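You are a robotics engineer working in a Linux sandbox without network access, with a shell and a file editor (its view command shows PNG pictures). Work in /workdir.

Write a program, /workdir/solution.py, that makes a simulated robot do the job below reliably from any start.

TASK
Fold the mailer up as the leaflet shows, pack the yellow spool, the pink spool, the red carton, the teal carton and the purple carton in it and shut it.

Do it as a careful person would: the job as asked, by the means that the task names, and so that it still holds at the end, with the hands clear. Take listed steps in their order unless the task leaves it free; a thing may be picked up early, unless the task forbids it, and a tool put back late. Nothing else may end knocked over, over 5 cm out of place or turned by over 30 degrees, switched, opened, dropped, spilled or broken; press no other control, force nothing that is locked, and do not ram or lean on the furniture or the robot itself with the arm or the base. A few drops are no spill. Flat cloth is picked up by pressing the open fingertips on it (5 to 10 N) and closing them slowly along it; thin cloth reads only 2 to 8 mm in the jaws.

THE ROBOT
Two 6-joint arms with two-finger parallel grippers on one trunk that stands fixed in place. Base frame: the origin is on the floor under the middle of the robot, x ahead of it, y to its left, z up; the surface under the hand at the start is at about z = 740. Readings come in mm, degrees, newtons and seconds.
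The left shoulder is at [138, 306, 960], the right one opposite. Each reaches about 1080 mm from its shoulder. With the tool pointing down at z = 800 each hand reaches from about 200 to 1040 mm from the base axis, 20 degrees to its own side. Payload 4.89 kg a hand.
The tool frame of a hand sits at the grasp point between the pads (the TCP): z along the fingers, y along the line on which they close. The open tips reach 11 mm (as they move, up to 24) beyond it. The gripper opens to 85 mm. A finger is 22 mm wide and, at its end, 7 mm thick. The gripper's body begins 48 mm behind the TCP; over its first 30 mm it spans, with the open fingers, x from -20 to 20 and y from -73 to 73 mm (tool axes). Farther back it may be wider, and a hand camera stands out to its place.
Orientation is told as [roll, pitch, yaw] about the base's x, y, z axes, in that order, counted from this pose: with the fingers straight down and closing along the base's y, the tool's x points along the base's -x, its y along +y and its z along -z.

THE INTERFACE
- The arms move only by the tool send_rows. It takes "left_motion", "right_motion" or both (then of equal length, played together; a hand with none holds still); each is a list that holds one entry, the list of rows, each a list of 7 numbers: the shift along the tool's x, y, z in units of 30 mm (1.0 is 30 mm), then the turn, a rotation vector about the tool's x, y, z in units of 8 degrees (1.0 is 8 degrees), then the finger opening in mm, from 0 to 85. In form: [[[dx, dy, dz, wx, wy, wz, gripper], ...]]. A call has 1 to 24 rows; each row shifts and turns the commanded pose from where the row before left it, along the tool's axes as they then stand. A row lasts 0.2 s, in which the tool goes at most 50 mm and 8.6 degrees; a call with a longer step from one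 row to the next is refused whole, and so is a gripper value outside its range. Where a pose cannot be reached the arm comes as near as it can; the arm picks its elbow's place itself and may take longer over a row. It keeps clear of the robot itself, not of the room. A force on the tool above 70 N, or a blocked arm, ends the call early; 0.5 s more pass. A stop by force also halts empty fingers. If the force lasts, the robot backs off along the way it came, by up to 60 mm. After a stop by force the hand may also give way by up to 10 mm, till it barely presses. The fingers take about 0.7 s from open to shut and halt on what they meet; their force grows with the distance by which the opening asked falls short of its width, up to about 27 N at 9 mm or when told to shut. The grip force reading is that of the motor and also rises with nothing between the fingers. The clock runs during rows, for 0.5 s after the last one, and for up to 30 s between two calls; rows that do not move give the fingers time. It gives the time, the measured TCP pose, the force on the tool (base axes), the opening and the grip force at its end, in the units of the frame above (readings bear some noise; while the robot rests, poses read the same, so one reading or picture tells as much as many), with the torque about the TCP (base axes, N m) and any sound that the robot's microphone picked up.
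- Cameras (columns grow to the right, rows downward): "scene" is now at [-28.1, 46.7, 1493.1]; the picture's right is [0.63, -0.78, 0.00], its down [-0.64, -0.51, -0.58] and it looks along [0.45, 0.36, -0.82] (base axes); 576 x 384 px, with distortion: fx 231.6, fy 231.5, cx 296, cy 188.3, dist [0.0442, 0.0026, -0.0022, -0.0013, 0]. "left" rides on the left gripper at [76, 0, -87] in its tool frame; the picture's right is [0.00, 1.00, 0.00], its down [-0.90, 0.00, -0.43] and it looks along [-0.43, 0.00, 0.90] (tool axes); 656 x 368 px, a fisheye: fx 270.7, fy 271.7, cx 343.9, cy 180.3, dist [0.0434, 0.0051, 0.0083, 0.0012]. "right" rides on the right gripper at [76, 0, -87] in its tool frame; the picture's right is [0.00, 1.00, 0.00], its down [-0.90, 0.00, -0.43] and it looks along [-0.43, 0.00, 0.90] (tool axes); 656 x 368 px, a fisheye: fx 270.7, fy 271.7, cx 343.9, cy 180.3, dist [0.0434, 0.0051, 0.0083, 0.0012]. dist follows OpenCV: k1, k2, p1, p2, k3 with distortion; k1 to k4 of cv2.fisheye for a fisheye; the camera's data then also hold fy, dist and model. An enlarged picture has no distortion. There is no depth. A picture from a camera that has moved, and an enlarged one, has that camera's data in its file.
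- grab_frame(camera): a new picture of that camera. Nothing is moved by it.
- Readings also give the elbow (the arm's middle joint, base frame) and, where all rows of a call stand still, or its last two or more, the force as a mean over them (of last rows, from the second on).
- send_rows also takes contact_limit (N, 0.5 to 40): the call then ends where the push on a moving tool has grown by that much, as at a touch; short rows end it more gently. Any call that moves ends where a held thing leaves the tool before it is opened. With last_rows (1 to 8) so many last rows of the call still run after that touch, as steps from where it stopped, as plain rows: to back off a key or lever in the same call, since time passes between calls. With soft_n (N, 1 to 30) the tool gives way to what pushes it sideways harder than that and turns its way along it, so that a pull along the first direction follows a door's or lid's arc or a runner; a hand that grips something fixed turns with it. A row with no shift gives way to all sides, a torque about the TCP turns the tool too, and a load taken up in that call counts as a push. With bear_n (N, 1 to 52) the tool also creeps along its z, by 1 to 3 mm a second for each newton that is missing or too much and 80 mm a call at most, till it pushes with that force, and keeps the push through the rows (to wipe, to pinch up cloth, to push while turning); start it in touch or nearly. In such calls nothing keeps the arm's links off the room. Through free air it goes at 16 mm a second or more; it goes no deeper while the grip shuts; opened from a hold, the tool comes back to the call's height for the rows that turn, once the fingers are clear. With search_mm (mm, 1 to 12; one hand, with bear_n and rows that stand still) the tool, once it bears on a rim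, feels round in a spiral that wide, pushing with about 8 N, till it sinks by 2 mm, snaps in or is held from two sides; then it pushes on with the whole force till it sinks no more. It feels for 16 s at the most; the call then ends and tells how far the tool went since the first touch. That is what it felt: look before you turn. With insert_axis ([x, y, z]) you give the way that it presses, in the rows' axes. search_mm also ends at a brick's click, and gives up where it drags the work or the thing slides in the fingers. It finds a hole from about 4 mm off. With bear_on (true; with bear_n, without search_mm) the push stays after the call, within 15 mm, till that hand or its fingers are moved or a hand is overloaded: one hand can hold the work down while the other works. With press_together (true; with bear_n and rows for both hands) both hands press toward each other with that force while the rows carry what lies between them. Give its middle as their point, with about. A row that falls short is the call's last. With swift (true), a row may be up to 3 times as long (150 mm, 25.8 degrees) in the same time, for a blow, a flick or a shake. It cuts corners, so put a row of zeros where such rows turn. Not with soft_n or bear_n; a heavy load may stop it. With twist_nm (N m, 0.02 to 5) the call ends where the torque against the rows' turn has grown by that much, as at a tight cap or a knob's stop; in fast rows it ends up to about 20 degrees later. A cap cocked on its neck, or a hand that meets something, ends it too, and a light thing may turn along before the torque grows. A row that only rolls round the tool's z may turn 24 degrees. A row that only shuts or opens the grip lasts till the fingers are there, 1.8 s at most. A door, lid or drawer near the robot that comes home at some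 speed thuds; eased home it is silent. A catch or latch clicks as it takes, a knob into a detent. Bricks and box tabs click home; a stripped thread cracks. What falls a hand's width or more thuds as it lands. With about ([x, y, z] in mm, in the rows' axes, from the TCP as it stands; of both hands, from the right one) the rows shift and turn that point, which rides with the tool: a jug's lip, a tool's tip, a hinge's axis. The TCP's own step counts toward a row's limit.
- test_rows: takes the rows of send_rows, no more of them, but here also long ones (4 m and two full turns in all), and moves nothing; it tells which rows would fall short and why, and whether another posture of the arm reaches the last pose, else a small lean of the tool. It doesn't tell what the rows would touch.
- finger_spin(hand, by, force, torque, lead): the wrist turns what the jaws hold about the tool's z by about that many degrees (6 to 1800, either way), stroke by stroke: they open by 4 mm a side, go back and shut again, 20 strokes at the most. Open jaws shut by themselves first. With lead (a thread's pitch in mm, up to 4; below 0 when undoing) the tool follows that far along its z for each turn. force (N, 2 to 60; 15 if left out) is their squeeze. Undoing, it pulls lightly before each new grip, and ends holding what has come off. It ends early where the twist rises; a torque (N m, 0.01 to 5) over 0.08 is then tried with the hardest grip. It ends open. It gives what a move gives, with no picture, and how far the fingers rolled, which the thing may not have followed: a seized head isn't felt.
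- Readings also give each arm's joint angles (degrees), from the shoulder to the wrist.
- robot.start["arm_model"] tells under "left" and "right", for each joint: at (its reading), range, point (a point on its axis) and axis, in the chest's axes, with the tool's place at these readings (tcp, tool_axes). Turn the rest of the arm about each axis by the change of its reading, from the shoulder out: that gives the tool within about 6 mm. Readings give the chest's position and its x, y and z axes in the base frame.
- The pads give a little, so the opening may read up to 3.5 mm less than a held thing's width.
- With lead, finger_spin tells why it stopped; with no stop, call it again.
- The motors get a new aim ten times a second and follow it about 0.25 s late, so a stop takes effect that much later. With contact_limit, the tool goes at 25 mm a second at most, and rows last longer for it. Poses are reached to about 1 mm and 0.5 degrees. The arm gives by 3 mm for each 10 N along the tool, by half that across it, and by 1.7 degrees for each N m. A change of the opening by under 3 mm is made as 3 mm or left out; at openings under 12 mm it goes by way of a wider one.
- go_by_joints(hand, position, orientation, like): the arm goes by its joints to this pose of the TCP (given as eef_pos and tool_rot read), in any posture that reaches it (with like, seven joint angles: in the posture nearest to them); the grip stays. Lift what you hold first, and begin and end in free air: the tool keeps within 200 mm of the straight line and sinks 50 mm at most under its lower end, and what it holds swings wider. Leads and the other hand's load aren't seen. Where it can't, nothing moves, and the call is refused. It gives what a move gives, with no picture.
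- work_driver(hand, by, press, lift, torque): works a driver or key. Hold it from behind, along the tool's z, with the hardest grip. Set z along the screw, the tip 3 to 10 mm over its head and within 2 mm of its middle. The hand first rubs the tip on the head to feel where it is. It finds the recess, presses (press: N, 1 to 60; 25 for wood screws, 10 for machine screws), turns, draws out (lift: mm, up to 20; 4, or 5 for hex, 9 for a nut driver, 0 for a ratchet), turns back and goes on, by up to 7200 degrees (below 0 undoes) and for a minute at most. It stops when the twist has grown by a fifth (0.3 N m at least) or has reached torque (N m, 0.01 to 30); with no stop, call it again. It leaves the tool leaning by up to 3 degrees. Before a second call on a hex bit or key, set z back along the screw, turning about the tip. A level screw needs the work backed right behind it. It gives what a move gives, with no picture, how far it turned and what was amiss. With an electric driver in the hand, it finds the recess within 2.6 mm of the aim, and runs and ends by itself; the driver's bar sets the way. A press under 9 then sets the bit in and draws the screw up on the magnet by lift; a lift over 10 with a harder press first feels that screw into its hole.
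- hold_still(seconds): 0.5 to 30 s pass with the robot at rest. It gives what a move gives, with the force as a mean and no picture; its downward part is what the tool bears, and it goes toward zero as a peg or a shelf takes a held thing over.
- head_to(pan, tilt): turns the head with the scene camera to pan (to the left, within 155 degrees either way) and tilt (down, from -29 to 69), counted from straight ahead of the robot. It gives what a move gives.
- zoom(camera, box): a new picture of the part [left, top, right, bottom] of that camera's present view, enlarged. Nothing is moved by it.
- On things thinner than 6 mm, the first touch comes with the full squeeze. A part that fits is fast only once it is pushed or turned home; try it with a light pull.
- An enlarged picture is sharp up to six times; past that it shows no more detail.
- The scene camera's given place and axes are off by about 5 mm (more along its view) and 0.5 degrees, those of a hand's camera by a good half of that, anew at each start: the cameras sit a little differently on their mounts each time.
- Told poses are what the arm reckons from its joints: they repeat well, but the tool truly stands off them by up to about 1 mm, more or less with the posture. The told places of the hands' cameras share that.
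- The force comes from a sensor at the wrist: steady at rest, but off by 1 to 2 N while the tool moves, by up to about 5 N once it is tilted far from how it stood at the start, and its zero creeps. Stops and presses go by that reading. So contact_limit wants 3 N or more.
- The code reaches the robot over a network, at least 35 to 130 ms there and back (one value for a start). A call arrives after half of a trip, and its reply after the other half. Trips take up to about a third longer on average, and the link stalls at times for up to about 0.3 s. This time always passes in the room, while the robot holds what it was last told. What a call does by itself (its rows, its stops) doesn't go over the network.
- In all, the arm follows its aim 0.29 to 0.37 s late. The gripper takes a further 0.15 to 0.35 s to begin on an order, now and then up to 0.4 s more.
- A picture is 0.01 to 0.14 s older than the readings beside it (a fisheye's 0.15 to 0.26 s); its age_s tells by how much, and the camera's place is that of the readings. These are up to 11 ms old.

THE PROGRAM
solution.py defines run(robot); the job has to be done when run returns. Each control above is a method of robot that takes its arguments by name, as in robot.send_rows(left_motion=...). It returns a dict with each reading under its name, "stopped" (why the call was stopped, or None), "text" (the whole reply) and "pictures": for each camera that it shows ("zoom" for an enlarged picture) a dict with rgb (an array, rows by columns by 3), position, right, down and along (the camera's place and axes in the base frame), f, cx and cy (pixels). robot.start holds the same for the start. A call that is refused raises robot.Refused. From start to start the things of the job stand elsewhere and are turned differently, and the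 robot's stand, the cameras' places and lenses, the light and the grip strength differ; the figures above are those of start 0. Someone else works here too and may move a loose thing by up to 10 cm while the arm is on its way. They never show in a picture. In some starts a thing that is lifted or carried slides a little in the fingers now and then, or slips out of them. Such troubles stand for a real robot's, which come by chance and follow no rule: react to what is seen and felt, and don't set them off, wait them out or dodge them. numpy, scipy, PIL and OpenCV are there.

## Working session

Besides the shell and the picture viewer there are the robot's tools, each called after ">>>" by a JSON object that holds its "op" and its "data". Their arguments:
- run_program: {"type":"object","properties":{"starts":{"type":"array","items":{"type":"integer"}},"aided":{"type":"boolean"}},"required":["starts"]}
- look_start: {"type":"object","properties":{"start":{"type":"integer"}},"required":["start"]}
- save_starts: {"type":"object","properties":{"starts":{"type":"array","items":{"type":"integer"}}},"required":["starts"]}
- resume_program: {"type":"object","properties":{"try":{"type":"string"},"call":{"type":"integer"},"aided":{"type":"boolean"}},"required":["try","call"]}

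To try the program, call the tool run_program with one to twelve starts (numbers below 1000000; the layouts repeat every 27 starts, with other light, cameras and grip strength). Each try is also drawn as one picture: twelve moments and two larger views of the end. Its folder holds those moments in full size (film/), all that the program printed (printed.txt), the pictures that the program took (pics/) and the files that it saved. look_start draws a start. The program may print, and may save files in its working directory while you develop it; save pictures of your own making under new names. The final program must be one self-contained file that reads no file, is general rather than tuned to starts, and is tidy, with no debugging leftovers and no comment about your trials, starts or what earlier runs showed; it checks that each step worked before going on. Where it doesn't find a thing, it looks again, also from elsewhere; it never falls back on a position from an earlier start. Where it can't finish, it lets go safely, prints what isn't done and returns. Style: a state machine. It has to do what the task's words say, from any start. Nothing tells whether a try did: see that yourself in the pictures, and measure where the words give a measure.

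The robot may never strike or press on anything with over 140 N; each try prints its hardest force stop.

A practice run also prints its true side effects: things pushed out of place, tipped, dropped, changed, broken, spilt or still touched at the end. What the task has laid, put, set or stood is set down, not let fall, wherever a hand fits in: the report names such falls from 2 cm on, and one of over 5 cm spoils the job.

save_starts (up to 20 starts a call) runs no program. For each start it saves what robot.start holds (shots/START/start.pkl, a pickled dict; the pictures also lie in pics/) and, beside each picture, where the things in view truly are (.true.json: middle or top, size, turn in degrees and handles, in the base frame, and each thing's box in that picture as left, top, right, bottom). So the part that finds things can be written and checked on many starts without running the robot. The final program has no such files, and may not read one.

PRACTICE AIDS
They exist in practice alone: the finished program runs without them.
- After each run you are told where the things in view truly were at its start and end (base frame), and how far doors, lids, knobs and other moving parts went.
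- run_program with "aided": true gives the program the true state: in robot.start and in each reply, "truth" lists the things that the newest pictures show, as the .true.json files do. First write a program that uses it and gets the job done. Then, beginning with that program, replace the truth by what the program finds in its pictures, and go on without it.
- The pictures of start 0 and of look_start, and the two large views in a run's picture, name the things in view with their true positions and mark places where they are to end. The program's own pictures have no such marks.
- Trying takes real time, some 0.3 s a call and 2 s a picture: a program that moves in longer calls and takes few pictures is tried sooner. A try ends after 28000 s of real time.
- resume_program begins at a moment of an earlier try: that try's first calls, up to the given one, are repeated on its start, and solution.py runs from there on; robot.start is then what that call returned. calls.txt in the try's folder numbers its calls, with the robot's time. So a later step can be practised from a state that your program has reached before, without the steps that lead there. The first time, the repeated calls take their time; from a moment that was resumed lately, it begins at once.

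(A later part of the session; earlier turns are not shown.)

```bash
cd /workdir && cat src/a_base* src/b_arm*
```

```text
"""Folds a card mailer, packs five things into it and shuts it.

Lengths are in mm, angles in degrees, forces in N. The mailer's own frame has its origin on the bench
under the middle of the base panel, x to the mailer's right and y toward the lid.
"""
import collections
import contextlib
import enum
import itertools
import math
import re

import cv2
import numpy as np
from scipy import ndimage
from scipy.spatial import cKDTree
from scipy.spatial.transform import Rotation

BENCH_Z = 740.0
HANDS = ("left", "right")
OTHER = {"left": "right", "right": "left"}


class Failed(Exception):
    """A step did not work."""


# ---------------------------------------------------------------- geometry

def vec(*values):
    return np.array(values, float)


X, Y, Z = np.eye(3)


def sin(angle):
    return math.sin(math.radians(angle))


def cos(angle):
    return math.cos(math.radians(angle))


def wrap(angle):
    return (angle + 180) % 360 - 180


def heading(angle):
    return vec(cos(angle), sin(angle), 0)


def azimuth(v):
    return math.degrees(math.atan2(v[1], v[0]))


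def spin(axis, angle):
    return Rotation.from_rotvec(np.radians(angle) * np.asarray(axis, float)).as_matrix()


def grid(xs, ys, z=0.0):
    gx, gy = np.meshgrid(xs, ys)
    return np.stack([gx, gy, np.full(gx.shape, z)], -1)


def from_rpy(rpy):
    return Rotation.from_euler("xyz", rpy, degrees=True).as_matrix() @ np.diag([-1.0, 1.0, -1.0])


def tool(camera, lean=0, toward=0):
    """Tool axes, fingers down: the camera's side faces one azimuth and the hand leans toward another."""
    return spin(heading(toward + 90), lean) @ from_rpy([0, 0, camera - 180])


class Frame:
    """Axes standing on the bench. With mirror=-1, x is reversed and the two hands swap their parts."""

    def __init__(self, pose=(0, 0, 0), mirror=1):
        self.origin = vec(pose[0], pose[1], BENCH_Z)
        self.axes = spin(Z, pose[2]) * vec(mirror, 1, 1)
        self.mirror = mirror
        self.left, self.right = HANDS[::mirror]

    def point(self, p):
        return self.origin + np.asarray(p, float) @ self.axes.T

    def local(self, p):
        return (np.asarray(p, float) - self.origin) @ self.axes

    def tool(self, axes):
        return self.axes @ axes * vec(1, self.mirror, 1)

    def local_tool(self, axes):
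        return self.axes.T @ axes * vec(1, self.mirror, 1)


# ---------------------------------------------------------------- the mailer

THICK = 3.0
SIDE_X, SIDE_LEN = 101.5, 48.2
EAR_Y = 68.2
WALL_Y, WALL_LEN, TOP_LEN, INNER_LEN = 71.5, 48.0, 7.0, 45.5
LID_LEN, FLAP_LEN = 133.1, 40.4
WING_X, WING_LEN = 96.8, 41.2
FLAP_Y = WALL_Y + WALL_LEN + LID_LEN
SIGN = {"left": -1, "right": 1}


def both_halves(half):
    return half + [(-x, y) for x, y in reversed(half)]


def make_panels():
    """Each panel's parent, a point on its crease, its direction away from the crease and its flat outline."""
    panels = {
        "base": (None, (0, 0), (0, 1), both_halves([(101.5, -71.5), (101.5, 71.5)])),
        "front wall": ("base", (0, -71.5), (0, -1), both_halves([(103, -120), (103, -71.5)])),
        "wall top": ("front wall", (0, -119.5), (0, -1), both_halves([(100, -126.5), (100, -119.5)])),
        "inner wall": ("wall top", (0, -126.5), (0, -1), both_halves(
            [(39, -172.3), (41, -175.3), (71, -175.3), (73, -172.3), (96, -172.3), (99, -126.5)])),
        "back wall": ("base", (0, 71.5), (0, 1), both_halves([(103, 71.5), (103, 120)])),
        "lid": ("back wall", (0, 119.5), (0, 1), both_halves([(98, 119.5), (98, 252.6)])),
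        "flap": ("lid", (0, 252.6), (0, 1), both_halves([(93, 252.6), (81, 293)])),
    }
    for side, s in SIGN.items():
        def placed(outline):
            return [(s * x, y) for x, y in outline][::s]
        panels[f"{side} side"] = ("base", (s * 101.5, 0), (s, 0), placed(
            [(101.5, -68.2), (149.7, -68.2), (149.7, 68.2), (101.5, 68.2)]))
        panels[f"{side} front ear"] = (f"{side} side", (0, -68.2), (0, -1), placed(
            [(104, -128.3), (137.8, -128.3), (147.8, -108), (147.8, -68.2), (104, -68.2)]))
        panels[f"{side} back ear"] = (f"{side} side", (0, 68.2), (0, 1), placed(
            [(104, 68.2), (147.8, 68.2), (147.8, 103.5), (138, 123.5), (104, 123.5)]))
        panels[f"{side} wing"] = ("lid", (s * 96.8, 0), (s, 0), placed(
            [(96.8, 124.8), (106, 128.7), (117, 137.3), (126, 148), (137.4, 171), (137.4, 231.3), (96.8, 246.3)]))
    return panels


PANELS = make_panels()


def panel_frames(angles):
    """The turn and shift that take each panel from the flat blank to its folded place."""
    frames = {"base": (np.eye(3), np.zeros(3))}
    for name, (parent, crease, out, _) in PANELS.items():
        if parent:
            turn, shift = frames[parent]
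            fold, pivot = spin(vec(out[1], -out[0], 0), angles.get(name, 0)), vec(*crease, THICK / 2)
            frames[name] = (turn @ fold, shift + turn @ (pivot - fold @ pivot))
    return frames


def rim(name, gap):
    """Points along a panel's flat outline, with the outline's direction at each."""
    corners = np.array([(*p, 0) for p in PANELS[name][3]], float)
    points, along = [], []
    for a, b in zip(corners, np.roll(corners, -1, 0)):
        length = np.linalg.norm(b - a)
        count = max(1, round(length / gap))
        points += [a + (b - a) * (i + 0.5) / count for i in range(count)]
        along += [(b - a) / length] * count
    return np.array(points), np.array(along)


def surface(name, gap):
    """Points on and inside a panel's flat outline."""
    corners = np.array(PANELS[name][3], np.float32)
    (x0, y0), (x1, y1) = corners.min(0), corners.max(0)
    inside = [(x, y, 0) for x in np.arange(x0 + gap, x1, gap) for y in np.arange(y0 + gap, y1, gap)
              if cv2.pointPolygonTest(corners, (x, y), False) > 0]
    return np.concatenate([rim(name, gap)[0], np.reshape(inside, (-1, 3))])


SURFACES = {name: surface(name, 14) + Z * THICK / 2 for name in PANELS}


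def card_points(angles):
    """Points all over the mailer, in its own frame."""
    return np.concatenate([SURFACES[name] @ turn.T + shift for name, (turn, shift) in panel_frames(angles).items()])


# ---------------------------------------------------------------- the arms

TIP = vec(0, 0, 23.8)
HAND_BALLS = 17
JOINT_RANGE = vec([-170, 170], [-95, 112], [2, 164], [-66, 273], [-170, 170], [-175, 175])


def shoulder(hand):
    return vec(60, -420 * SIGN[hand], 960)


def tip_depth(opening):
    """How far the fingertips reach beyond the TCP."""
    return -33.1 + math.sqrt(57.2 ** 2 - (opening / 2 - 5.5) ** 2)


def dot(a, b):
    return (a * b).sum(-1)


def solve_arm(hand, tcp, axes):
    """Joint angles, spare reach and the points of the links, for any number of poses."""
    flip = vec(1, -SIGN[hand], 1)
    tcp, x, z = tcp * flip, axes[..., 0] * flip, axes[..., 2] * flip
    root, wrist3 = shoulder("left"), tcp - 242 * z
    d = wrist3 - root
    q1 = -np.arctan2(d[..., 1], d[..., 0]) - np.arcsin(np.minimum(134 / np.hypot(d[..., 0], d[..., 1]), 1))
    ahead = np.stack([np.cos(q1), -np.sin(q1), 0 * q1], -1)
    across = np.stack([np.sin(q1), np.cos(q1), 0 * q1], -1)
    link = np.cross(z, across)
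    link /= np.linalg.norm(link, axis=-1, keepdims=True)
    wrist2 = wrist3 - 100 * link
    u, v = dot(wrist2 - root, ahead), wrist2[..., 2] - root[2]
    q3 = np.arccos(np.clip((u * u + v * v - 425 ** 2 - 392 ** 2) / (2 * 425 * 392), -1, 1))
    q2 = np.arctan2(u, v) - np.arctan2(392 * np.sin(q3), 425 + 392 * np.cos(q3))
    q4 = q2 + q3 + np.pi / 2 - np.arctan2(dot(link, ahead), link[..., 2])
    q5 = np.arccos(-dot(z, across))
    q6 = np.arctan2(dot(np.cross(link, x), z), -dot(link, x))
    elbow = root + 425 * (ahead * np.sin(q2)[..., None] + Z * np.cos(q2)[..., None])
    points = (wrist3, wrist2, wrist2 + 127 * across, elbow - 7 * across, elbow - 138 * across, root - 138 * across)
    return np.degrees(np.stack([q1, q2, q3, q4, q5, q6], -1)), 817 - np.hypot(u, v), [p * flip for p in points]


def hand_balls(opening):
    """Spheres (x, y, z, radius) that fill the hand, in the tool's frame."""
    tip, knuckle = tip_depth(opening), 60 + 14 * opening / 85
    finger = [(opening / 2 + 4, tip - 11, 12), (opening / 2 + 7, tip - 32, 15),
              (knuckle * 0.4 + opening * 0.32, tip - 55, 17), (knuckle - 19, tip - 84 + opening / 4, 20),
              (20, -90, 27)]
    body = [(0, 0, -65, 24), (0, 0, -118, 42), (0, 0, -155, 42), (0, 0, -195, 42),
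            (80, 0, -102, 30), (45, 0, -120, 22), (-38, 0, -105, 28)]
    return np.array([(0, s * y, z, r) for y, z, r in finger for s in (1, -1)] + body)


def arm_balls(hand, tcp, axes, opening):
    """Joint angles, spare reach and the spheres that fill hand and arm."""
    joints, spare, (wrist3, wrist2, wrist1, elbow2, elbow1, top) = solve_arm(hand, tcp, axes)
    own = hand_balls(opening)
    centres, radii = [tcp[..., None, :] + own[:, :3] @ np.swapaxes(axes, -1, -2)], [own[:, 3]]
    for a, b, places, radius in ((tcp, wrist3, (1, 1.12), 44), (wrist3, wrist2, (0.5, 1, 1.15), 44),
                                 (wrist2, wrist1, (-0.15, 0.5, 1, 1.12), 44),
                                 (wrist1, elbow2, np.linspace(0.12, 1, 7), 50),
                                 (elbow1, top, np.linspace(0, 1, 7), 65)):
        t = np.array(places)[:, None]
        centres.append(a[..., None, :] * (1 - t) + b[..., None, :] * t)
        radii.append(np.full(len(t), radius))
    centres = np.concatenate(centres, -2)
    radii = np.broadcast_to(np.concatenate(radii)[:, None], centres.shape[:-1] + (1,))
    return joints, spare, np.concatenate([centres, radii], -1)


def ball_gap(a, b):
    apart = np.linalg.norm(a[..., :, None, :3] - b[..., None, :, :3], axis=-1)
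    return (apart - a[..., :, None, 3] - b[..., None, :, 3]).min((-1, -2))


def joint_room(joints):
    return np.minimum(joints - JOINT_RANGE[:, 0], JOINT_RANGE[:, 1] - joints).min(-1)
```

```bash
cd /workdir && cat src/g_rig*
```

```text
# ---------------------------------------------------------------- moving the hands

Pose = collections.namedtuple("Pose", "tip axes opening")
LENS, GAZE = vec(76, 0, -87) - TIP, vec(-0.43, 0, 0.9)
LOAD_BALLS = np.array([(*(heading(a) * 30 + TIP - Z * 8), 10) for a in range(0, 360, 45)])


def turn_between(a, b):
    return np.degrees(Rotation.from_matrix(a.T @ b).as_rotvec())


def blend(a, b, count):
    turn = turn_between(a.axes, b.axes)
    return [Pose(a.tip + (b.tip - a.tip) * t, a.axes @ spin(turn, t), b.opening) for t in np.linspace(0, 1, count + 1)[1:]]


def rows_between(a, b, step):
    return math.ceil(max(np.linalg.norm(b.tip - a.tip) / step, np.linalg.norm(turn_between(a.axes, b.axes)) / 8, 0.5))


def row(a, b):
    shift = a.axes.T @ (b.tip - b.axes @ TIP - a.tip) + TIP
    return [float(value) for value in (*shift / 30, *turn_between(a.axes, b.axes) / 8, b.opening)]


def lean_and_camera(axes):
    lean = np.cross(Z, -axes[:, 2])
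    lean *= math.degrees(math.acos(min(-axes[2, 2], 1))) / (np.linalg.norm(lean) + 1e-9)
    return lean, azimuth(spin(lean, -1) @ axes[:, 0])


def sweep(hand, a, b, count=None):
    """Evenly spaced tips and axes from one pose to another, turning the way that the wrist allows."""
    (lean0, camera0), (lean1, camera1) = lean_and_camera(a.axes), lean_and_camera(b.axes)
    for turn in sorted(wrap(camera1 - camera0) + vec(0, 360, -360), key=abs):
        needed = max(np.linalg.norm(b.tip - a.tip) / 38, math.hypot(turn, np.linalg.norm(lean1 - lean0)) / 7.5)
        times = np.linspace(0, 1, count or int(needed) + 2)
        tips = a.tip + (b.tip - a.tip) * times[:, None]
        axes = np.array([spin(lean0 + (lean1 - lean0) * t, 1) @ tool(camera0 + turn * t) for t in times])
        if abs(np.diff(solve_arm(hand, tips - axes @ TIP, axes)[0][:, 5])).max() < 180:
            break
    return tips, axes


class Rig:
    """The robot's hands and cameras. Poses are in the base frame and refer to the tip of the shut fingers."""

    def __init__(self, robot):
        self.robot, self.readings = robot, robot.start
        self.errors = {camera: np.zeros(6) for camera in ("scene", *HANDS)}
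        self.aim = {hand: self.measured(hand, float(np.clip(self.width(hand), 0, 85))) for hand in HANDS}
        self.unloaded = {hand: np.zeros(3) for hand in HANDS}
        self.heard, self.room, self.parked, self.scene = "", None, {}, None

    def width(self, hand):
        return self.readings[f"{hand}_gripper_width"]

    def measured(self, hand, opening):
        axes = from_rpy(self.readings[f"{hand}_tool_rot"])
        return Pose(self.readings[f"{hand}_eef_pos"] + axes @ TIP, axes, opening)

    def force(self, hand):
        return self.readings[f"{hand}_ft_force"] - self.unloaded[hand]

    def tare(self, hand):
        self.unloaded[hand] = vec(*self.readings[f"{hand}_ft_force"])

    def call(self, control, **arguments):
        try:
            return getattr(self.robot, control)(**arguments)
        except self.robot.Refused as refusal:
            raise Failed(f"{control} was refused: {refusal}") from None

    def wait(self, seconds):
        self.readings = self.call("hold_still", seconds=seconds)

    def play(self, ways, step=40, pause=0, insist=0, **options):
        """Takes hands through their lists of poses together, going on after up to `insist` stops.

        Returns whether a contact limit ended the move.
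        """
        tracks = {hand: [self.aim[hand]] for hand in ways}
        for leg in range(max(map(len, ways.values()))):
            goals = {hand: way[min(leg, len(way) - 1)] for hand, way in ways.items()}
            count = max(rows_between(tracks[hand][-1], goal, step) for hand, goal in goals.items())
            for hand, goal in goals.items():
                tracks[hand] += blend(tracks[hand][-1], goal, count)
        for track in tracks.values():
            track += track[-1:] * pause
        for first in range(0, len(track) - 1, 24):
            parts = {hand: track[first:first + 25] for hand, track in tracks.items()}
            self.readings = self.call("send_rows", **options, **{
                f"{hand}_motion": [[row(a, b) for a, b in zip(part, part[1:])]] for hand, part in parts.items()})
            self.heard += str(self.readings.get("heard") or "")
            stopped, short = self.readings["stopped"], "out of reach" in self.readings["text"]
            for hand, part in parts.items():
                self.aim[hand] = self.measured(hand, part[-1].opening) if stopped or short else part[-1]
            if stopped and "contact_limit" in options:
                return True
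            if stopped and insist:
                done = first + max(int(re.search(r"row (\d+)|$", stopped)[1] or 0) - 2, 0)
                return self.play({hand: track[done + 1:] for hand, track in tracks.items()}, step, insist=insist - 1)
            if stopped or short:
                raise Failed(stopped or "a pose was out of reach")
        return False

    def crossing(self, hand, start, goal, count, things, loaded):
        """The lowest way from one pose to another that clears the things on the bench, its ease and the arm's spheres."""
        tips, axes = sweep(hand, start, goal, count)
        if loaded:
            tips[:-1, 2] = start.tip[2]
        opening = max(start.opening, goal.opening)
        lifts = np.arange(0, 230, 6.0)
        raised = tips + lifts[:, None, None] * Z
        ease, balls = arm_ease(self.room, hand, raised, np.broadcast_to(axes, raised.shape + (3,)), opening)
        near = balls[..., :HAND_BALLS + 5, :]
        gap = (things.query(near[..., :3], distance_upper_bound=70)[0] - near[..., 3]).min(-1)
        if loaded:
            centres = (raised - axes @ TIP)[:, :, None] + LOAD_BALLS[:, :3] @ axes.transpose(0, 2, 1)
            gap = np.minimum(gap + 6, things.query(centres, distance_upper_bound=70)[0].min(-1) - 8)
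        heights = tips[:, 2] + lifts[np.minimum(np.minimum(ease, gap), 8).argmax(0)]
        heights = np.where(heights > tips[:, 2], heights, 0)
        tips[:, 2] = np.maximum(tips[:, 2], ndimage.maximum_filter1d(heights, 3))
        tips[:, 2] = np.minimum(np.maximum.accumulate(tips[:, 2]), np.maximum.accumulate(tips[::-1, 2])[::-1])
        ease, balls = arm_ease(self.room, hand, tips, axes, opening)
        way = [Pose(tip, turn, goal.opening) for tip, turn in zip(tips, axes)]
        return [way[0]._replace(opening=start.opening)] + way[1:] + [goal], ease.min(), balls

    def rehearse(self, stages, things, loaded):
        """The ways for a list of stages, and the least room that the arms have on them."""
        poses, all_ways, worst = dict(self.aim), [], 6
        for goals in stages:
            count = max(len(sweep(hand, poses[hand], goal)[0]) for hand, goal in goals.items())
            ways, balls = {}, {hand: arm_ease(self.room, hand, *pose)[1][None] for hand, pose in poses.items()}
            for hand, goal in goals.items():
                ways[hand], ease, balls[hand] = self.crossing(hand, poses[hand], goal, count, things, loaded)
                poses[hand], worst = goal, min(worst, ease + 6)
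            gaps = ball_gap(balls["left"][:, :-7], balls["right"][:, :-7])
            worst = min(worst, gaps.min() - min(gaps[0], gaps[-1] if goals is stages[-1] else 8, 8) + 8, gaps.min() + 30)
            all_ways.append(ways)
        return worst, all_ways

    def travel(self, goals, things, loaded=False):
        """Brings hands to new poses through free air, one after the other or by way of a parking place if need be."""
        plans = [[goals]] + [[{hand: goals[hand]} for hand in order if hand in goals] for order in (HANDS, HANDS[::-1])]
        for hand in HANDS:
            if OTHER[hand] in goals:
                plans.append([{hand: self.parked[hand]}] + [{h: goals[h]} for h in (OTHER[hand], hand) if h in goals])
        best = None
        for plan in plans:
            rehearsal = self.rehearse(plan, things, loaded)
            if best is None or rehearsal[0] > best[0] + 1:
                best = rehearsal
            if best[0] >= 6:
                break
        if best[0] < -10:
            raise Failed("the arms have no room for a move")
        for ways in best[1]:
            self.play(ways, step=45, pause=2 * (ways is best[1][-1]))
        for hand in goals:
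            aim = self.aim[hand]
            actual = self.measured(hand, aim.opening)
            if np.linalg.norm(actual.tip - aim.tip) > 1.8 or np.linalg.norm(turn_between(actual.axes, aim.axes)) > 0.8:
                self.aim[hand] = actual
            self.tare(hand)

    def view(self, picture, camera):
        mount = self.aim[camera].axes if camera in HANDS else np.array(
            [picture[k] for k in ("right", "down", "along")]).T
        view = View(picture, camera, mount, self.readings, self.errors)
        if camera == "scene":
            self.scene = view
        return self.balanced(view)

    def balanced(self, view):
        points = MAP[::3, ::3][self.room.top[::3, ::3]] if self.room else MAP[::3, ::3].reshape(-1, 3)
        position, (_, _, along) = view.placement()
        middle = position + along * (position[2] - BENCH_Z) / max(-along[2], 0.5)
        view.balance(points[np.linalg.norm((points - middle)[:, :2], axis=1) < 400][None])
        return view

    def look(self, camera):
        return self.view(self.call("grab_frame", camera=camera)["pictures"][camera], camera)

    def zoom(self, points):
        """An enlarged picture from the scene camera that takes in these points."""
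        pixels, size = self.scene.project(points), self.scene.clear.shape[::-1]
        low, high = pixels.min(0) - 12, pixels.max(0) + 12
        half = max((high - low) / (3, 2)) * vec(1.5, 1)
        middle = np.clip((low + high) / 2, half, size - half)
        box = np.clip([middle - half, middle + half], 0, size).ravel()
        picture = self.call("zoom", camera="scene", box=[int(v) for v in box])["pictures"]["zoom"]
        return self.balanced(View(picture, "scene", self.scene.mount, self.readings, self.errors))

    def turn_head(self, pan, tilt):
        self.readings = self.call("head_to", pan=float(pan), tilt=float(tilt))
        return self.look("scene")

    def find_parking(self, work):
        for hand in HANDS:
            tips = grid((320, 380, 440), -SIGN[hand] * np.arange(300, 720, 40), BENCH_Z + 290).reshape(-1, 3)
            ease = arm_ease(self.room, hand, tips, np.tile(tool(180), (len(tips), 1, 1)))[0]
            away = np.minimum(np.linalg.norm(tips[:, :2] - work[:2], axis=1), 430)
            self.parked[hand] = Pose(tips[(np.minimum(ease, 30) + away / 10 - abs(tips[:, 1]) / 100).argmax()], tool(180), 0)

    def viewpoints(self, hand, target, count):
        """Poses from which a hand's camera looks at a point, from well different sides."""
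        options = []
        for camera, lean, distance in itertools.product(range(0, 360, 20), (20, 0, -15), (310, 370, 450)):
            axes = tool(camera, lean, camera + 180)
            tip = target - axes @ (GAZE * distance + LENS)
            ease = arm_ease(self.room, hand, tip, axes)[0]
            detour = abs(solve_arm(hand, tip, axes)[0][5]) / 12
            if ease > 12 and tip[2] > BENCH_Z + 150:
                options.append((lean / 3 - distance / 15 - detour, camera, Pose(tip, axes, 0)))
        groups = itertools.combinations(options, min(count, len(options)))
        best = max(groups, key=lambda group: sum(option[0] for option in group)
                   + sum(min(abs(wrap(a[1] - b[1])), 140) / 3 for a, b in itertools.combinations(group, 2)))
        return [option[2] for option in best]


class Hand:
    """One hand, moved in a frame on the bench."""

    def __init__(self, rig, name, frame):
        self.rig, self.name, self.frame = rig, name, frame

    def way(self, *stops):
        """Poses for a list of stops: a tip, or a tip (None to stay) with axes (None to keep) and an opening."""
        poses = [self.rig.aim[self.name]]
        for stop in stops:
            tip, axes, opening = (*stop, None)[:3] if isinstance(stop, tuple) else (stop, None, None)
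            last = poses[-1]
            poses.append(Pose(last.tip if tip is None else self.frame.point(tip),
                              last.axes if axes is None else self.frame.tool(axes),
                              last.opening if opening is None else opening))
        return {self.name: poses[1:]}

    def go(self, *stops, **how):
        return self.rig.play(self.way(*stops), **how)

    def grip(self, opening, pause=3):
        self.go((None, None, opening), pause=pause, insist=2)
        return self.rig.width(self.name)

    def aim(self):
        return self.frame.local(self.rig.aim[self.name].tip)

    def tip(self):
        return self.frame.local(self.rig.measured(self.name, 0).tip)

    def force(self):
        return self.rig.force(self.name) @ self.frame.axes

    def rise(self, height):
        tip = self.tip()
        self.go(tip + Z * 10, vec(*tip[:2], max(height, tip[2] + 12)), insist=1)
```

```bash
cd /workdir && cat src/h_fold* src/f_plan*
```

```text
# ---------------------------------------------------------------- working the card with the fingers

HOVER = 80
PAD = 6.5
BACK_PROFILE = [0, 7, 10, 38, 45, 90], [PAD, PAD, 12, 12, 30, 60]  # the shut fingers' half width over their tip
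EDGE_PROFILE = [0, 38, 42, 62, 66, 104, 108], [11, 11, 13, 13, 20, 20, 54]


def outer_face(*panels):
    """The outer face of panels (length, crease angle) in a row, as (out, up) from the first crease, 1 mm apart."""
    start, angle, points = vec(0, THICK / 2), 0, []
    for length, crease in panels:
        angle += crease
        along = heading(angle)[:2]
        points.append(start + heading(angle - 90)[:2] * THICK / 2
                      + np.linspace(0, length, int(length) + 1)[:, None] * along)
        start = start + length * along
    return np.concatenate(points)


def beside(face, height, profile=BACK_PROFILE):
    """How far out upright fingers with their tip at a height stand when they touch a face."""
    face = face[face[:, 1] >= min(height, face[:, 1].max()) - 0.5]
    return (face[:, 0] + np.interp(face[:, 1] - height, *profile)).max()


def hold(hand, point, axes, force, against=0):
    """Presses the shut fingers on the flat card, with a force that leans a little against the work."""
    touch = vec(*point, THICK - min(axes[2] @ (x, y, 0) for x in (-9, 9) for y in (-6, 6)))
    push = (against * 0.15 - Z) * force
    hand.go((touch + Z * 5, axes))
    hand.go(touch, touch + 0.17 * push + 0.15 * axes[:, 2] * (axes[:, 2] @ push), step=2, pause=1, insist=1)
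    if hand.force()[2] < 0.25 * force:
        raise Failed("the hand does not bear on the card")


def hold_corner(hand):
    """Presses on the top of the front wall, at its left end."""
    hand.go((vec(-93.5, -69, 62), HOLD_CORNER))
    hand.go(vec(-93, -68.5, 49.5), step=5, pause=1)
    if hand.force()[2] < 5:
        raise Failed("the hand does not bear on the front wall")


def lift_edge(hand, crease, out, length, axes, force, top):
    """Catches a flat panel's edge with the fingertip and lifts it along its arc."""
    def at(radius, angle=0):
        return crease + out * (PAD + radius * cos(angle)) + Z * (radius * sin(angle) - 2)

    for attempt in range(3):
        hand.go((at(length + 8) + Z * 40, axes), at(length + 5) + Z * 12,
                *(at(length + 4) + Z * rise for rise in (6, 4, 3, 2, 1, 0)), step=30, pause=1, insist=1)
        radius = length - force / 3.5
        while radius > length - 12:
            hand.go(at(radius), step=2, pause=1, insist=3)
            push = hand.force() @ out
            if push > 0.85 * force:
                break
            radius -= np.clip((force - push) / 2.7, 0.8, 2.5)
        if radius > length - 12:
            hand.go(*(at(radius, angle) for angle in np.linspace(0, top, 9)[1:]), pause=3, insist=1)
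            if np.linalg.norm(hand.force()) > 0.4 * force:
                hand.go(hand.aim() + out * 10)
                return
        hand.go(hand.tip() + Z * 25)
        force += 1.5
    raise Failed("the fingertip does not catch the card's edge")


def fold_panel(hand, crease, out, length, axes, top, seconds):
    """Gets the fingers behind a raised panel and folds it over to an angle for a while."""
    def at(angle):
        height = max(1, length * sin(angle) - 16) if angle < 90 else max(6, (length - 13) * sin(angle) + 1.5 - 1.5 * cos(angle))
        return crease + out * (beside(outer_face((length, angle)), height) - 0.7) + Z * height

    behind = crease + out * (length + 15)
    hand.go((behind + Z * min(hand.aim()[2], 30), axes), behind + Z * 12, step=25)
    hand.go(behind + Z, *(at(angle) for angle in np.linspace(14, top, (top - 14) // 8)), step=12, pause=1, insist=1)
    hand.rig.wait(seconds)
    hand.go(*(at(top - back) + Z * 8 for back in (20, 40, 60)), step=15)
    hand.rise(HOVER)


def fold_ear(hand, end, first, top):
    """Sweeps the ear at one end (-1 front, 1 back) of the standing right side inward."""
    def at(angle):
        along, normal = vec(-sin(angle), end * cos(angle), 0), vec(cos(angle), end * sin(angle), 0)
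        return vec(SIDE_X, end * EAR_Y, 13) + along * 40 + normal * (1.5 + 11 * abs(normal[1]) + 12 * abs(normal[0]))

    hand.go((at(first) + Z * 55, UPRIGHT), at(first))
    hand.go(*(at(angle) for angle in np.linspace(first + 15, top, 13)), step=25, pause=1)
    hand.rig.wait(3)
    hand.go(*(at(top - back) for back in (20, 40, 60, 78)), at(top - 78) + Z * 52, at(top - 78) + (50, 0, 60), step=22)


def roll_front(hand):
    """Curls the inner wall, stands the front wall up and rolls the inner wall over the ears. The hand stays on it."""
    crease, out = vec(25, -WALL_Y, 0), -Y

    def behind(wall, curl):
        face = outer_face((WALL_LEN, wall), (TOP_LEN, curl * 0.4), (INNER_LEN, curl * 0.6))
        height = max(0.5, face[-17, 1] if wall + curl > 90 else face[-1, 1] - 18)
        return crease + out * beside(face, height) + Z * height

    def over(curl):
        reach, height = outer_face((WALL_LEN, 88), (TOP_LEN, curl * 0.5), (INNER_LEN, curl * 0.5))[-18]
        return crease + out * reach + Z * (height + PAD * abs(sin(88 + curl) / cos(88 + curl)) + 1.5)

    lift_edge(hand, vec(25, -125, 0), out, 47, SIDEWAYS, force=14, top=58)
    start = crease + out * (WALL_LEN + TOP_LEN + INNER_LEN + 13)
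    hand.go(start + Z * 25, start + Z * 4, start + Z * 0.5, step=15, pause=1, insist=1)
    hand.go(*(behind(*angles) for angles in ((0, 20), (0, 35), (0, 48), (10, 52), (20, 52), (30, 50))),
            *((behind(wall, 48), tool(0, (wall - 30) / 4, 0)) for wall in (40, 50, 60, 70, 80, 88)),
            step=15, pause=1, insist=2)
    hand.go(*(over(curl) for curl in (60, 75, 90, 100, 110)), step=8, pause=1)
    if hand.force()[2] < 3:
        raise Failed("the inner wall is not under the finger")


def pinch_front(hand, other):
    """Straddles the rolled front wall and squeezes the inner wall against the ears. The hand keeps its grip."""
    hand.go(vec(5, 25, 30), (vec(-50, 30, 100), tool(150, 25, 140)), (vec(-65, -30, 100), STRADDLE, 40),
            vec(-60, -61, 75), pause=2)
    hand.go(vec(-60, -61, 42), step=6, pause=1, insist=2)
    hand.go((vec(-60, -59, 28), None, 32), (vec(-60, -61, 16), None, 26), step=4, pause=1, insist=2)
    other.go(other.aim() + vec(0, 0, 25), vec(25, -63.5, 68), insist=2)
    hand.go((vec(-60, -67, 16), None, 14), pause=2, insist=2)
    hand.go((vec(-60, -68, 16), None, 3), pause=4, insist=2)
    for _ in range(4):
        if hand.rig.width(hand.name) < 11:
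            break
        hand.rig.wait(1.5)


def press_tabs(hand, pincher):
    """Presses on the wall's top, beside the pinching hand, till the tabs click into their slots."""
    rig = hand.rig
    hand.go(vec(25, -63.5, 59))
    for height in range(51, 32, -3):
        rig.play({**hand.way(vec(25, -63.5, height)), **pincher.way(vec(-60, -68, 13))}, step=2, pause=2, insist=2)
        if hand.force()[2] > (22 if "click" in rig.heard else 45):
            break
    pincher.grip(40)
    pincher.rise(HOVER + 10)
    hand.rise(HOVER)
    if "click" not in rig.heard:
        raise Failed("the tabs do not click home")


def swing_back_wall(hand):
    """Takes the lid by its flap and swings it up, under a light pull, so that the back wall's crease gives."""
    def at(angle):
        lean = 0.45 * angle
        return (vec(40, WALL_Y, 1.5) + vec(0, cos(angle), sin(angle)) * 182 + vec(0, -sin(lean), cos(lean)) * 8.5,
                tool(0, lean, -90))

    hand.go((vec(40, FLAP_Y, 10), SIDEWAYS), pause=1)
    hand.grip(0, pause=4)
    hand.go(*(at(angle) for angle in (5, 10, 15, 20, 30, 40, 50, 60, 70, 80, 88, 94)), step=25, pause=1)
    hand.rig.wait(3)
    hand.go(*(at(angle) for angle in (80, 70, 60, 50, 45)), step=25)
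    hand.grip(50)
    tip, axes = at(45)
    hand.go(tip - axes[:, 2] * 50)


def close_lid(tucker, pusher):
    """One hand pushes the lid over; the other holds the box, then tucks the flap in behind the front wall."""
    def on_lid(wall, lid, along=55):
        face = outer_face((WALL_LEN, wall), (134, lid))[49:]
        height = face[along, 1] if wall + lid > 90 else face[-1, 1] - (134 - along)
        reach = beside(face[along:] if wall + lid > 90 else face, height, EDGE_PROFILE)
        return vec(-20, WALL_Y + reach, height)

    def on_flap(lid, slope, down):
        return (vec(-20, WALL_Y - LID_LEN * sin(lid), 49.5 + LID_LEN * cos(lid)) - vec(0, cos(slope), sin(slope)) * down
                + vec(0, -sin(slope), cos(slope)) * 1.5 - TUCK[:, 1] * np.sign(TUCK[1, 1]) * PAD)

    hold_corner(tucker)
    pusher.go((vec(-20, 260, 55), BACKWARD))
    pusher.go(*(on_lid(*place) for place in (
        (28, 0, 98), (35, 0, 98), (45, 0, 96), (55, 0, 93), (65, 3, 88), (75, 6, 82), (83, 8, 76), (90, 8, 70),
        (90, 18, 65), (90, 28, 62), (90, 36, 58), (90, 43), (90, 50), (90, 57), (90, 64))), step=15, pause=1)
    tip = tucker.tip()
    tucker.go(tip + (-1, 0, 3), tip + (-10, -5, 8), step=8)
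    tucker.go(vec(-110, -125, 80), step=20)
    pusher.go(on_lid(90, 69), step=15)
    tucker.go((vec(-60, -120, 98), TUCK), vec(-20, -106, 97), on_flap(68, 15, 35), step=25)
    tucker.go(*(on_flap(68, *place) for place in ((30, 34), (45, 32), (60, 30), (72, 28.5), (85, 27))), step=6, pause=1)
    for way, lid in ((on_flap(72, 88, 27), 75), (on_flap(75, 90, 25), 78), (on_flap(75, 90, 25) - Y * 10, 82)):
        tucker.rig.play({**tucker.way(way), **pusher.way(on_lid(90, lid))}, step=4, pause=1)
        if pusher.force()[2] > 16:
            tucker.go(vec(-30, -130, 90))
            raise Failed("the flap or a wing catches on a wall")
    tucker.go(vec(-30, -130, 90))
    pusher.go(on_lid(90, 90), step=4, pause=2)
    sunk = pusher.tip()[2] < on_lid(90, 86)[2]
    pusher.rise(HOVER + 40)
    if not sunk:
        raise Failed("the lid does not go down")


# ---------------------------------------------------------------- choosing where to work

UPRIGHT, SIDEWAYS, BACKWARD = tool(-90), tool(0), tool(90)
HOLD_BESIDE, HOLD_BEHIND, HOLD_BEFORE = tool(-90, 15, 180), tool(120, 28, 110), tool(-110, 25, -110)
HOLD_CORNER, STRADDLE, TUCK = tool(180, 22, 200), tool(180, 18, 180), tool(180, 30, -90)
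POSTURES = {  # the left hand's and the right hand's fingertips at the outermost moments of each part of the job
    "sides": [(((-45, 0, 3), HOLD_BESIDE), (p, UPRIGHT))
              for p in ((160, 0, 0), (145, -95, 13), (145, 95, 13), (63, -95, 65), (63, 85, 65))]
    + [(((-40, 200, 100), HOLD_BESIDE), (p, UPRIGHT)) for p in ((155, 200, 80), (70, 200, 60))],
    "front": [(((10, 20, 3), HOLD_BEHIND), ((25, -190, 0), SIDEWAYS)),
              (((10, 20, 3), HOLD_BEHIND), ((25, -50, 50), tool(0, 14, 0))),
              (((-60, -61, 14), STRADDLE), ((25, -50, 50), tool(0, 14, 0)))],
    "flap": [(((0, 160, 3), HOLD_BEFORE), ((0, 312, 0), SIDEWAYS))],
    "back": [(((-93, -68, 53), HOLD_CORNER), ((40, 53, 189), tool(0, 42, -90))),
             (((-93, -68, 53), HOLD_CORNER), ((40, 252, 10), SIDEWAYS))],
    "lid": [(((-93, -68, 90), HOLD_CORNER), ((-20, 262, 55), BACKWARD)),
            (((-93, -68, 53), HOLD_CORNER), ((-20, 30, 70), BACKWARD)),
            *(((p, TUCK), ((-20, 30, 70), BACKWARD)) for p in ((-20, -62, 70), (-50, -125, 95)))],
}
FINGER_SPOTS = vec([168, 0, 0], [-168, 0, 0], [157, 200, 0], [-157, 200, 0], [25, -192, 0], [-25, -192, 0],
                   [0, 312, 0])
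OUTLINE = np.concatenate([rim(name, 30)[0] for name in PANELS])
BLANK = cKDTree(card_points({})[:, :2])
WORK_AREA = cKDTree(np.concatenate([BLANK.data] + [FINGER_SPOTS[:, :2] + heading(a)[:2] * 15 for a in range(0, 360, 60)]))
MIDDLE = vec(0, 60, 0)
EASY = 18
PUSH_SPOTS = {"inner wall": (0, -149), "flap": (0, 272), "base": (0, 0), "lid": (0, 190),
              **{f"{side} {part}": (s * x, y) for side, s in SIGN.items()
                 for part, x, y in (("side", 126, 0), ("front ear", 126, -96), ("back ear", 126, 95), ("wing", 117, 200))}}


def turns_of(poses):
    return Rotation.from_euler("z", poses[:, 2:], degrees=True).as_matrix()


def to_base(poses, points):
    """Points of the mailer's frame, in the base frame, for each of many poses."""
    return points @ turns_of(poses).transpose(0, 2, 1) + np.c_[poses[:, :2], np.full(len(poses), BENCH_Z)][:, None]


def distance_from(area, poses, points):
    """How far each point on the bench lies from an area of the mailer's frame, for each of many poses."""
    return area.query((points[:, :2] - poses[:, None, :2]) @ turns_of(poses)[:, :2, :2])[0]


def arm_ease(room, hand, tip, axes, opening=0):
    """How comfortably the arm takes these poses (about mm, below 0 if it cannot), and its spheres."""
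    joints, spare, balls = arm_balls(hand, tip - axes @ TIP, axes, opening)
    return np.minimum(np.minimum(spare - 8, joint_room(joints) * 2 - 6), room.clearance(balls)), balls


def arms_apart(left, right):
    """The room between each arm's wrist and forearm and the other arm."""
    return np.minimum(ball_gap(left[..., HAND_BALLS:-7, :], right[..., :-7, :]),
                      ball_gap(left[..., :-7, :], right[..., HAND_BALLS:-7, :])) - 2


def rubbing_ease(hand, tips):
    """Near its shoulder an arm is too stiff to slide its fingertips over the bench smoothly."""
    return (np.linalg.norm((tips - shoulder(hand))[..., :2], axis=-1) - 390) / 5


def posture_ease(room, poses, part, mirror):
    own, turns = Frame(mirror=mirror), turns_of(poses)
    eases = []
    for pair in POSTURES[part]:
        arms = []
        for hand, (tip, axes) in zip((own.left, own.right), pair):
            tips = to_base(poses, own.axes[None] @ tip)[:, 0]
            ease, balls = arm_ease(room, hand, tips, turns @ own.tool(axes))
            eases.append(ease if tip[2] else np.minimum(ease, rubbing_ease(hand, tips)))
            arms.append(balls)
        eases.append(arms_apart(*arms))
    return np.min(eases, 0)


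def better_mirror(room, pose, part):
    return max((1, -1), key=lambda mirror: min(posture_ease(room, pose[None], part, mirror)[0], EASY))


def standing_ease(room, poses):
    """How much room the blank has from obstacles, the wall, the robot's trunk and the bench's edges."""
    outline = to_base(poses, OUTLINE)
    return np.min([on_map(room.low, outline).min(1) - 5, outline[..., 0].min(1) - 160,
                   room.depth - room.bench.local(outline)[..., 1].max(1) - 10,
                   room.inset(to_base(poses, MIDDLE[None])[:, 0]) - 110], 0)


def work_ease(room, poses, parts):
    """How much room the named parts of the job have at each pose."""
    eases = [standing_ease(room, poses), room.inset(to_base(poses, FINGER_SPOTS)).min(1) - 3]
    for part in parts:
        either = [posture_ease(room, poses, part, mirror) for mirror in (1, -1)]
        eases.append(np.min(either, 0) if part == "sides" else np.max(either, 0))
    return np.min(eases, 0)


def slide_route(start, goal, turn, bulge):
    """Poses on the way from one pose to another; the blank's middle bows out by a vector."""
    a, b = (Frame(pose).point(MIDDLE) for pose in (start, goal))
    t = np.linspace(0, 1, 2 + int(max(np.linalg.norm(b - a) + 2 * np.linalg.norm(bulge), abs(turn) * 4) / 25))[:, None]
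    poses = np.c_[(a + (b - a) * t + bulge * np.sin(np.pi * t))[:, :2], start[2] + turn * t]
    poses[:, :2] -= (turns_of(poses) @ MIDDLE)[:, :2]
    return poses


def item_room(route, points):
    """How far points on the bench stay from the blank on its route and from the work at the route's end."""
    return np.minimum(distance_from(BLANK, route, points).min(0) - 5 * (len(route) > 1),
                      distance_from(WORK_AREA, route[-1:], points)[0])


def in_the_way(route, items):
    return [name for name, pose in items.items() if item_room(route, footprint(name, pose)).min() < 8]


def work_places(room):
    """Poses all over the bench at which the whole job can be done, and their ease."""
    spots = room.bench.point(grid(np.arange(-640, -150, 20), np.arange(130, 380, 20)).reshape(-1, 3))
    poses = np.array([(*spot[:2], yaw) for spot in spots for yaw in range(-160, -45, 8)])
    poses = poses[work_ease(room, poses, ()) > 0]
    ease = np.concatenate([work_ease(room, some, POSTURES) for some in np.array_split(poses, len(poses) // 200 + 1)])
    return poses[ease > 0], ease[ease > 0]


def plan_slide(room, places, pose, items, parts):
    """The cheapest route to a pose with room to work; it has only the present pose if the mailer can stay."""
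    def cramp(ease):
        return np.maximum(EASY - ease, 0) * 0.7 + np.maximum(8 - ease, 0) * 3

    shifted = pose + grid(range(-100, 101, 25), range(-100, 101, 25)).reshape(-1, 3)
    poses, ease = np.concatenate([places[0], shifted]), np.concatenate([places[1], work_ease(room, shifted, parts)])
    turns = wrap(poses[:, 2] - pose[2])
    costs = 4 + np.linalg.norm(poses[:, :2] - pose[:2], axis=1) / 50 + abs(turns) / 12 + cramp(ease)
    best = pose[None]
    least = cramp(work_ease(room, best, parts)[0]) + 4 * len(in_the_way(best, items))
    needed = min(3, standing_ease(room, best)[0] - 3)
    for i in np.argsort(costs)[:150]:
        for turn, bulge in itertools.product([turns[i]] + [turns[i] - 360 * np.sign(turns[i])] * int(abs(turns[i]) > 110),
                                             [(0, 0, 0), (70, 0, 0), (0, -60, 0), (70, -60, 0), (140, -40, 0)]):
            cost = costs[i] + abs(turn - turns[i]) / 100 + np.linalg.norm(bulge) / 50
            if cost < least:
                route = slide_route(pose, poses[i], turn, room.bench.axes @ bulge)
                cost += 4 * len(in_the_way(route, items))
                if cost < least and standing_ease(room, route).min() > needed:
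                    best, least = route, cost
    return best


def plan_push(room, route, flat):
    """Where the fingertips press to slide the blank along the first part of a route.

    Returns the poses of that part and, for each hand that helps, its spot and tool axes in the mailer's frame.
    """
    for count in range(min(len(route), 10), 1, -1):
        part, options = route[:count], {hand: [] for hand in HANDS}
        for hand, name, camera in itertools.product(HANDS, flat, range(-180, 180, 45)):
            spot = vec(*PUSH_SPOTS[name], 0)
            tips, axes = to_base(part, spot[None])[:, 0], turns_of(part) @ tool(camera)
            ease, balls = arm_ease(room, hand, tips, axes)
            wrist = solve_arm(hand, tips, axes)[0][:, 5]
            ease = min(ease.min(), rubbing_ease(hand, tips).min() + 3, room.inset(tips).min() - 15, 30)
            ease -= 5 * (name in ("base", "lid"))
            if ease > 3 and abs(wrist).max() < 130:
                options[hand].append((ease - abs(wrist).max() / 20, spot, tool(camera), balls[::3]))
        pairs = [(min(a[0], b[0]) + min(np.linalg.norm(a[1] - b[1]), 320) / 10, a, b)
                 for a, b in itertools.product(*options.values()) if np.linalg.norm(a[1] - b[1]) > 185]
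        for _, a, b in sorted(pairs, key=lambda pair: -pair[0]):
            if ball_gap(a[3], b[3]).min() > 15:
                return part, {"left": a[1:3], "right": b[1:3]}
    middles = to_base(route, MIDDLE[None])[:, 0] - Frame(route[0]).point(MIDDLE)
    part = (route[0] + middles * (1, 1, 0))[:max(2, len(route) // 2)]
    tips = to_base(part, MIDDLE[None] / 2)[:, 0]
    options = [(np.minimum(arm_ease(room, hand, tips, turns_of(part) @ tool(camera))[0], rubbing_ease(hand, tips)).min(),
                hand, camera) for hand in HANDS for camera in range(-180, 180, 45)]
    _, hand, camera = max(options)
    return part, {hand: (MIDDLE / 2, tool(camera))}
```

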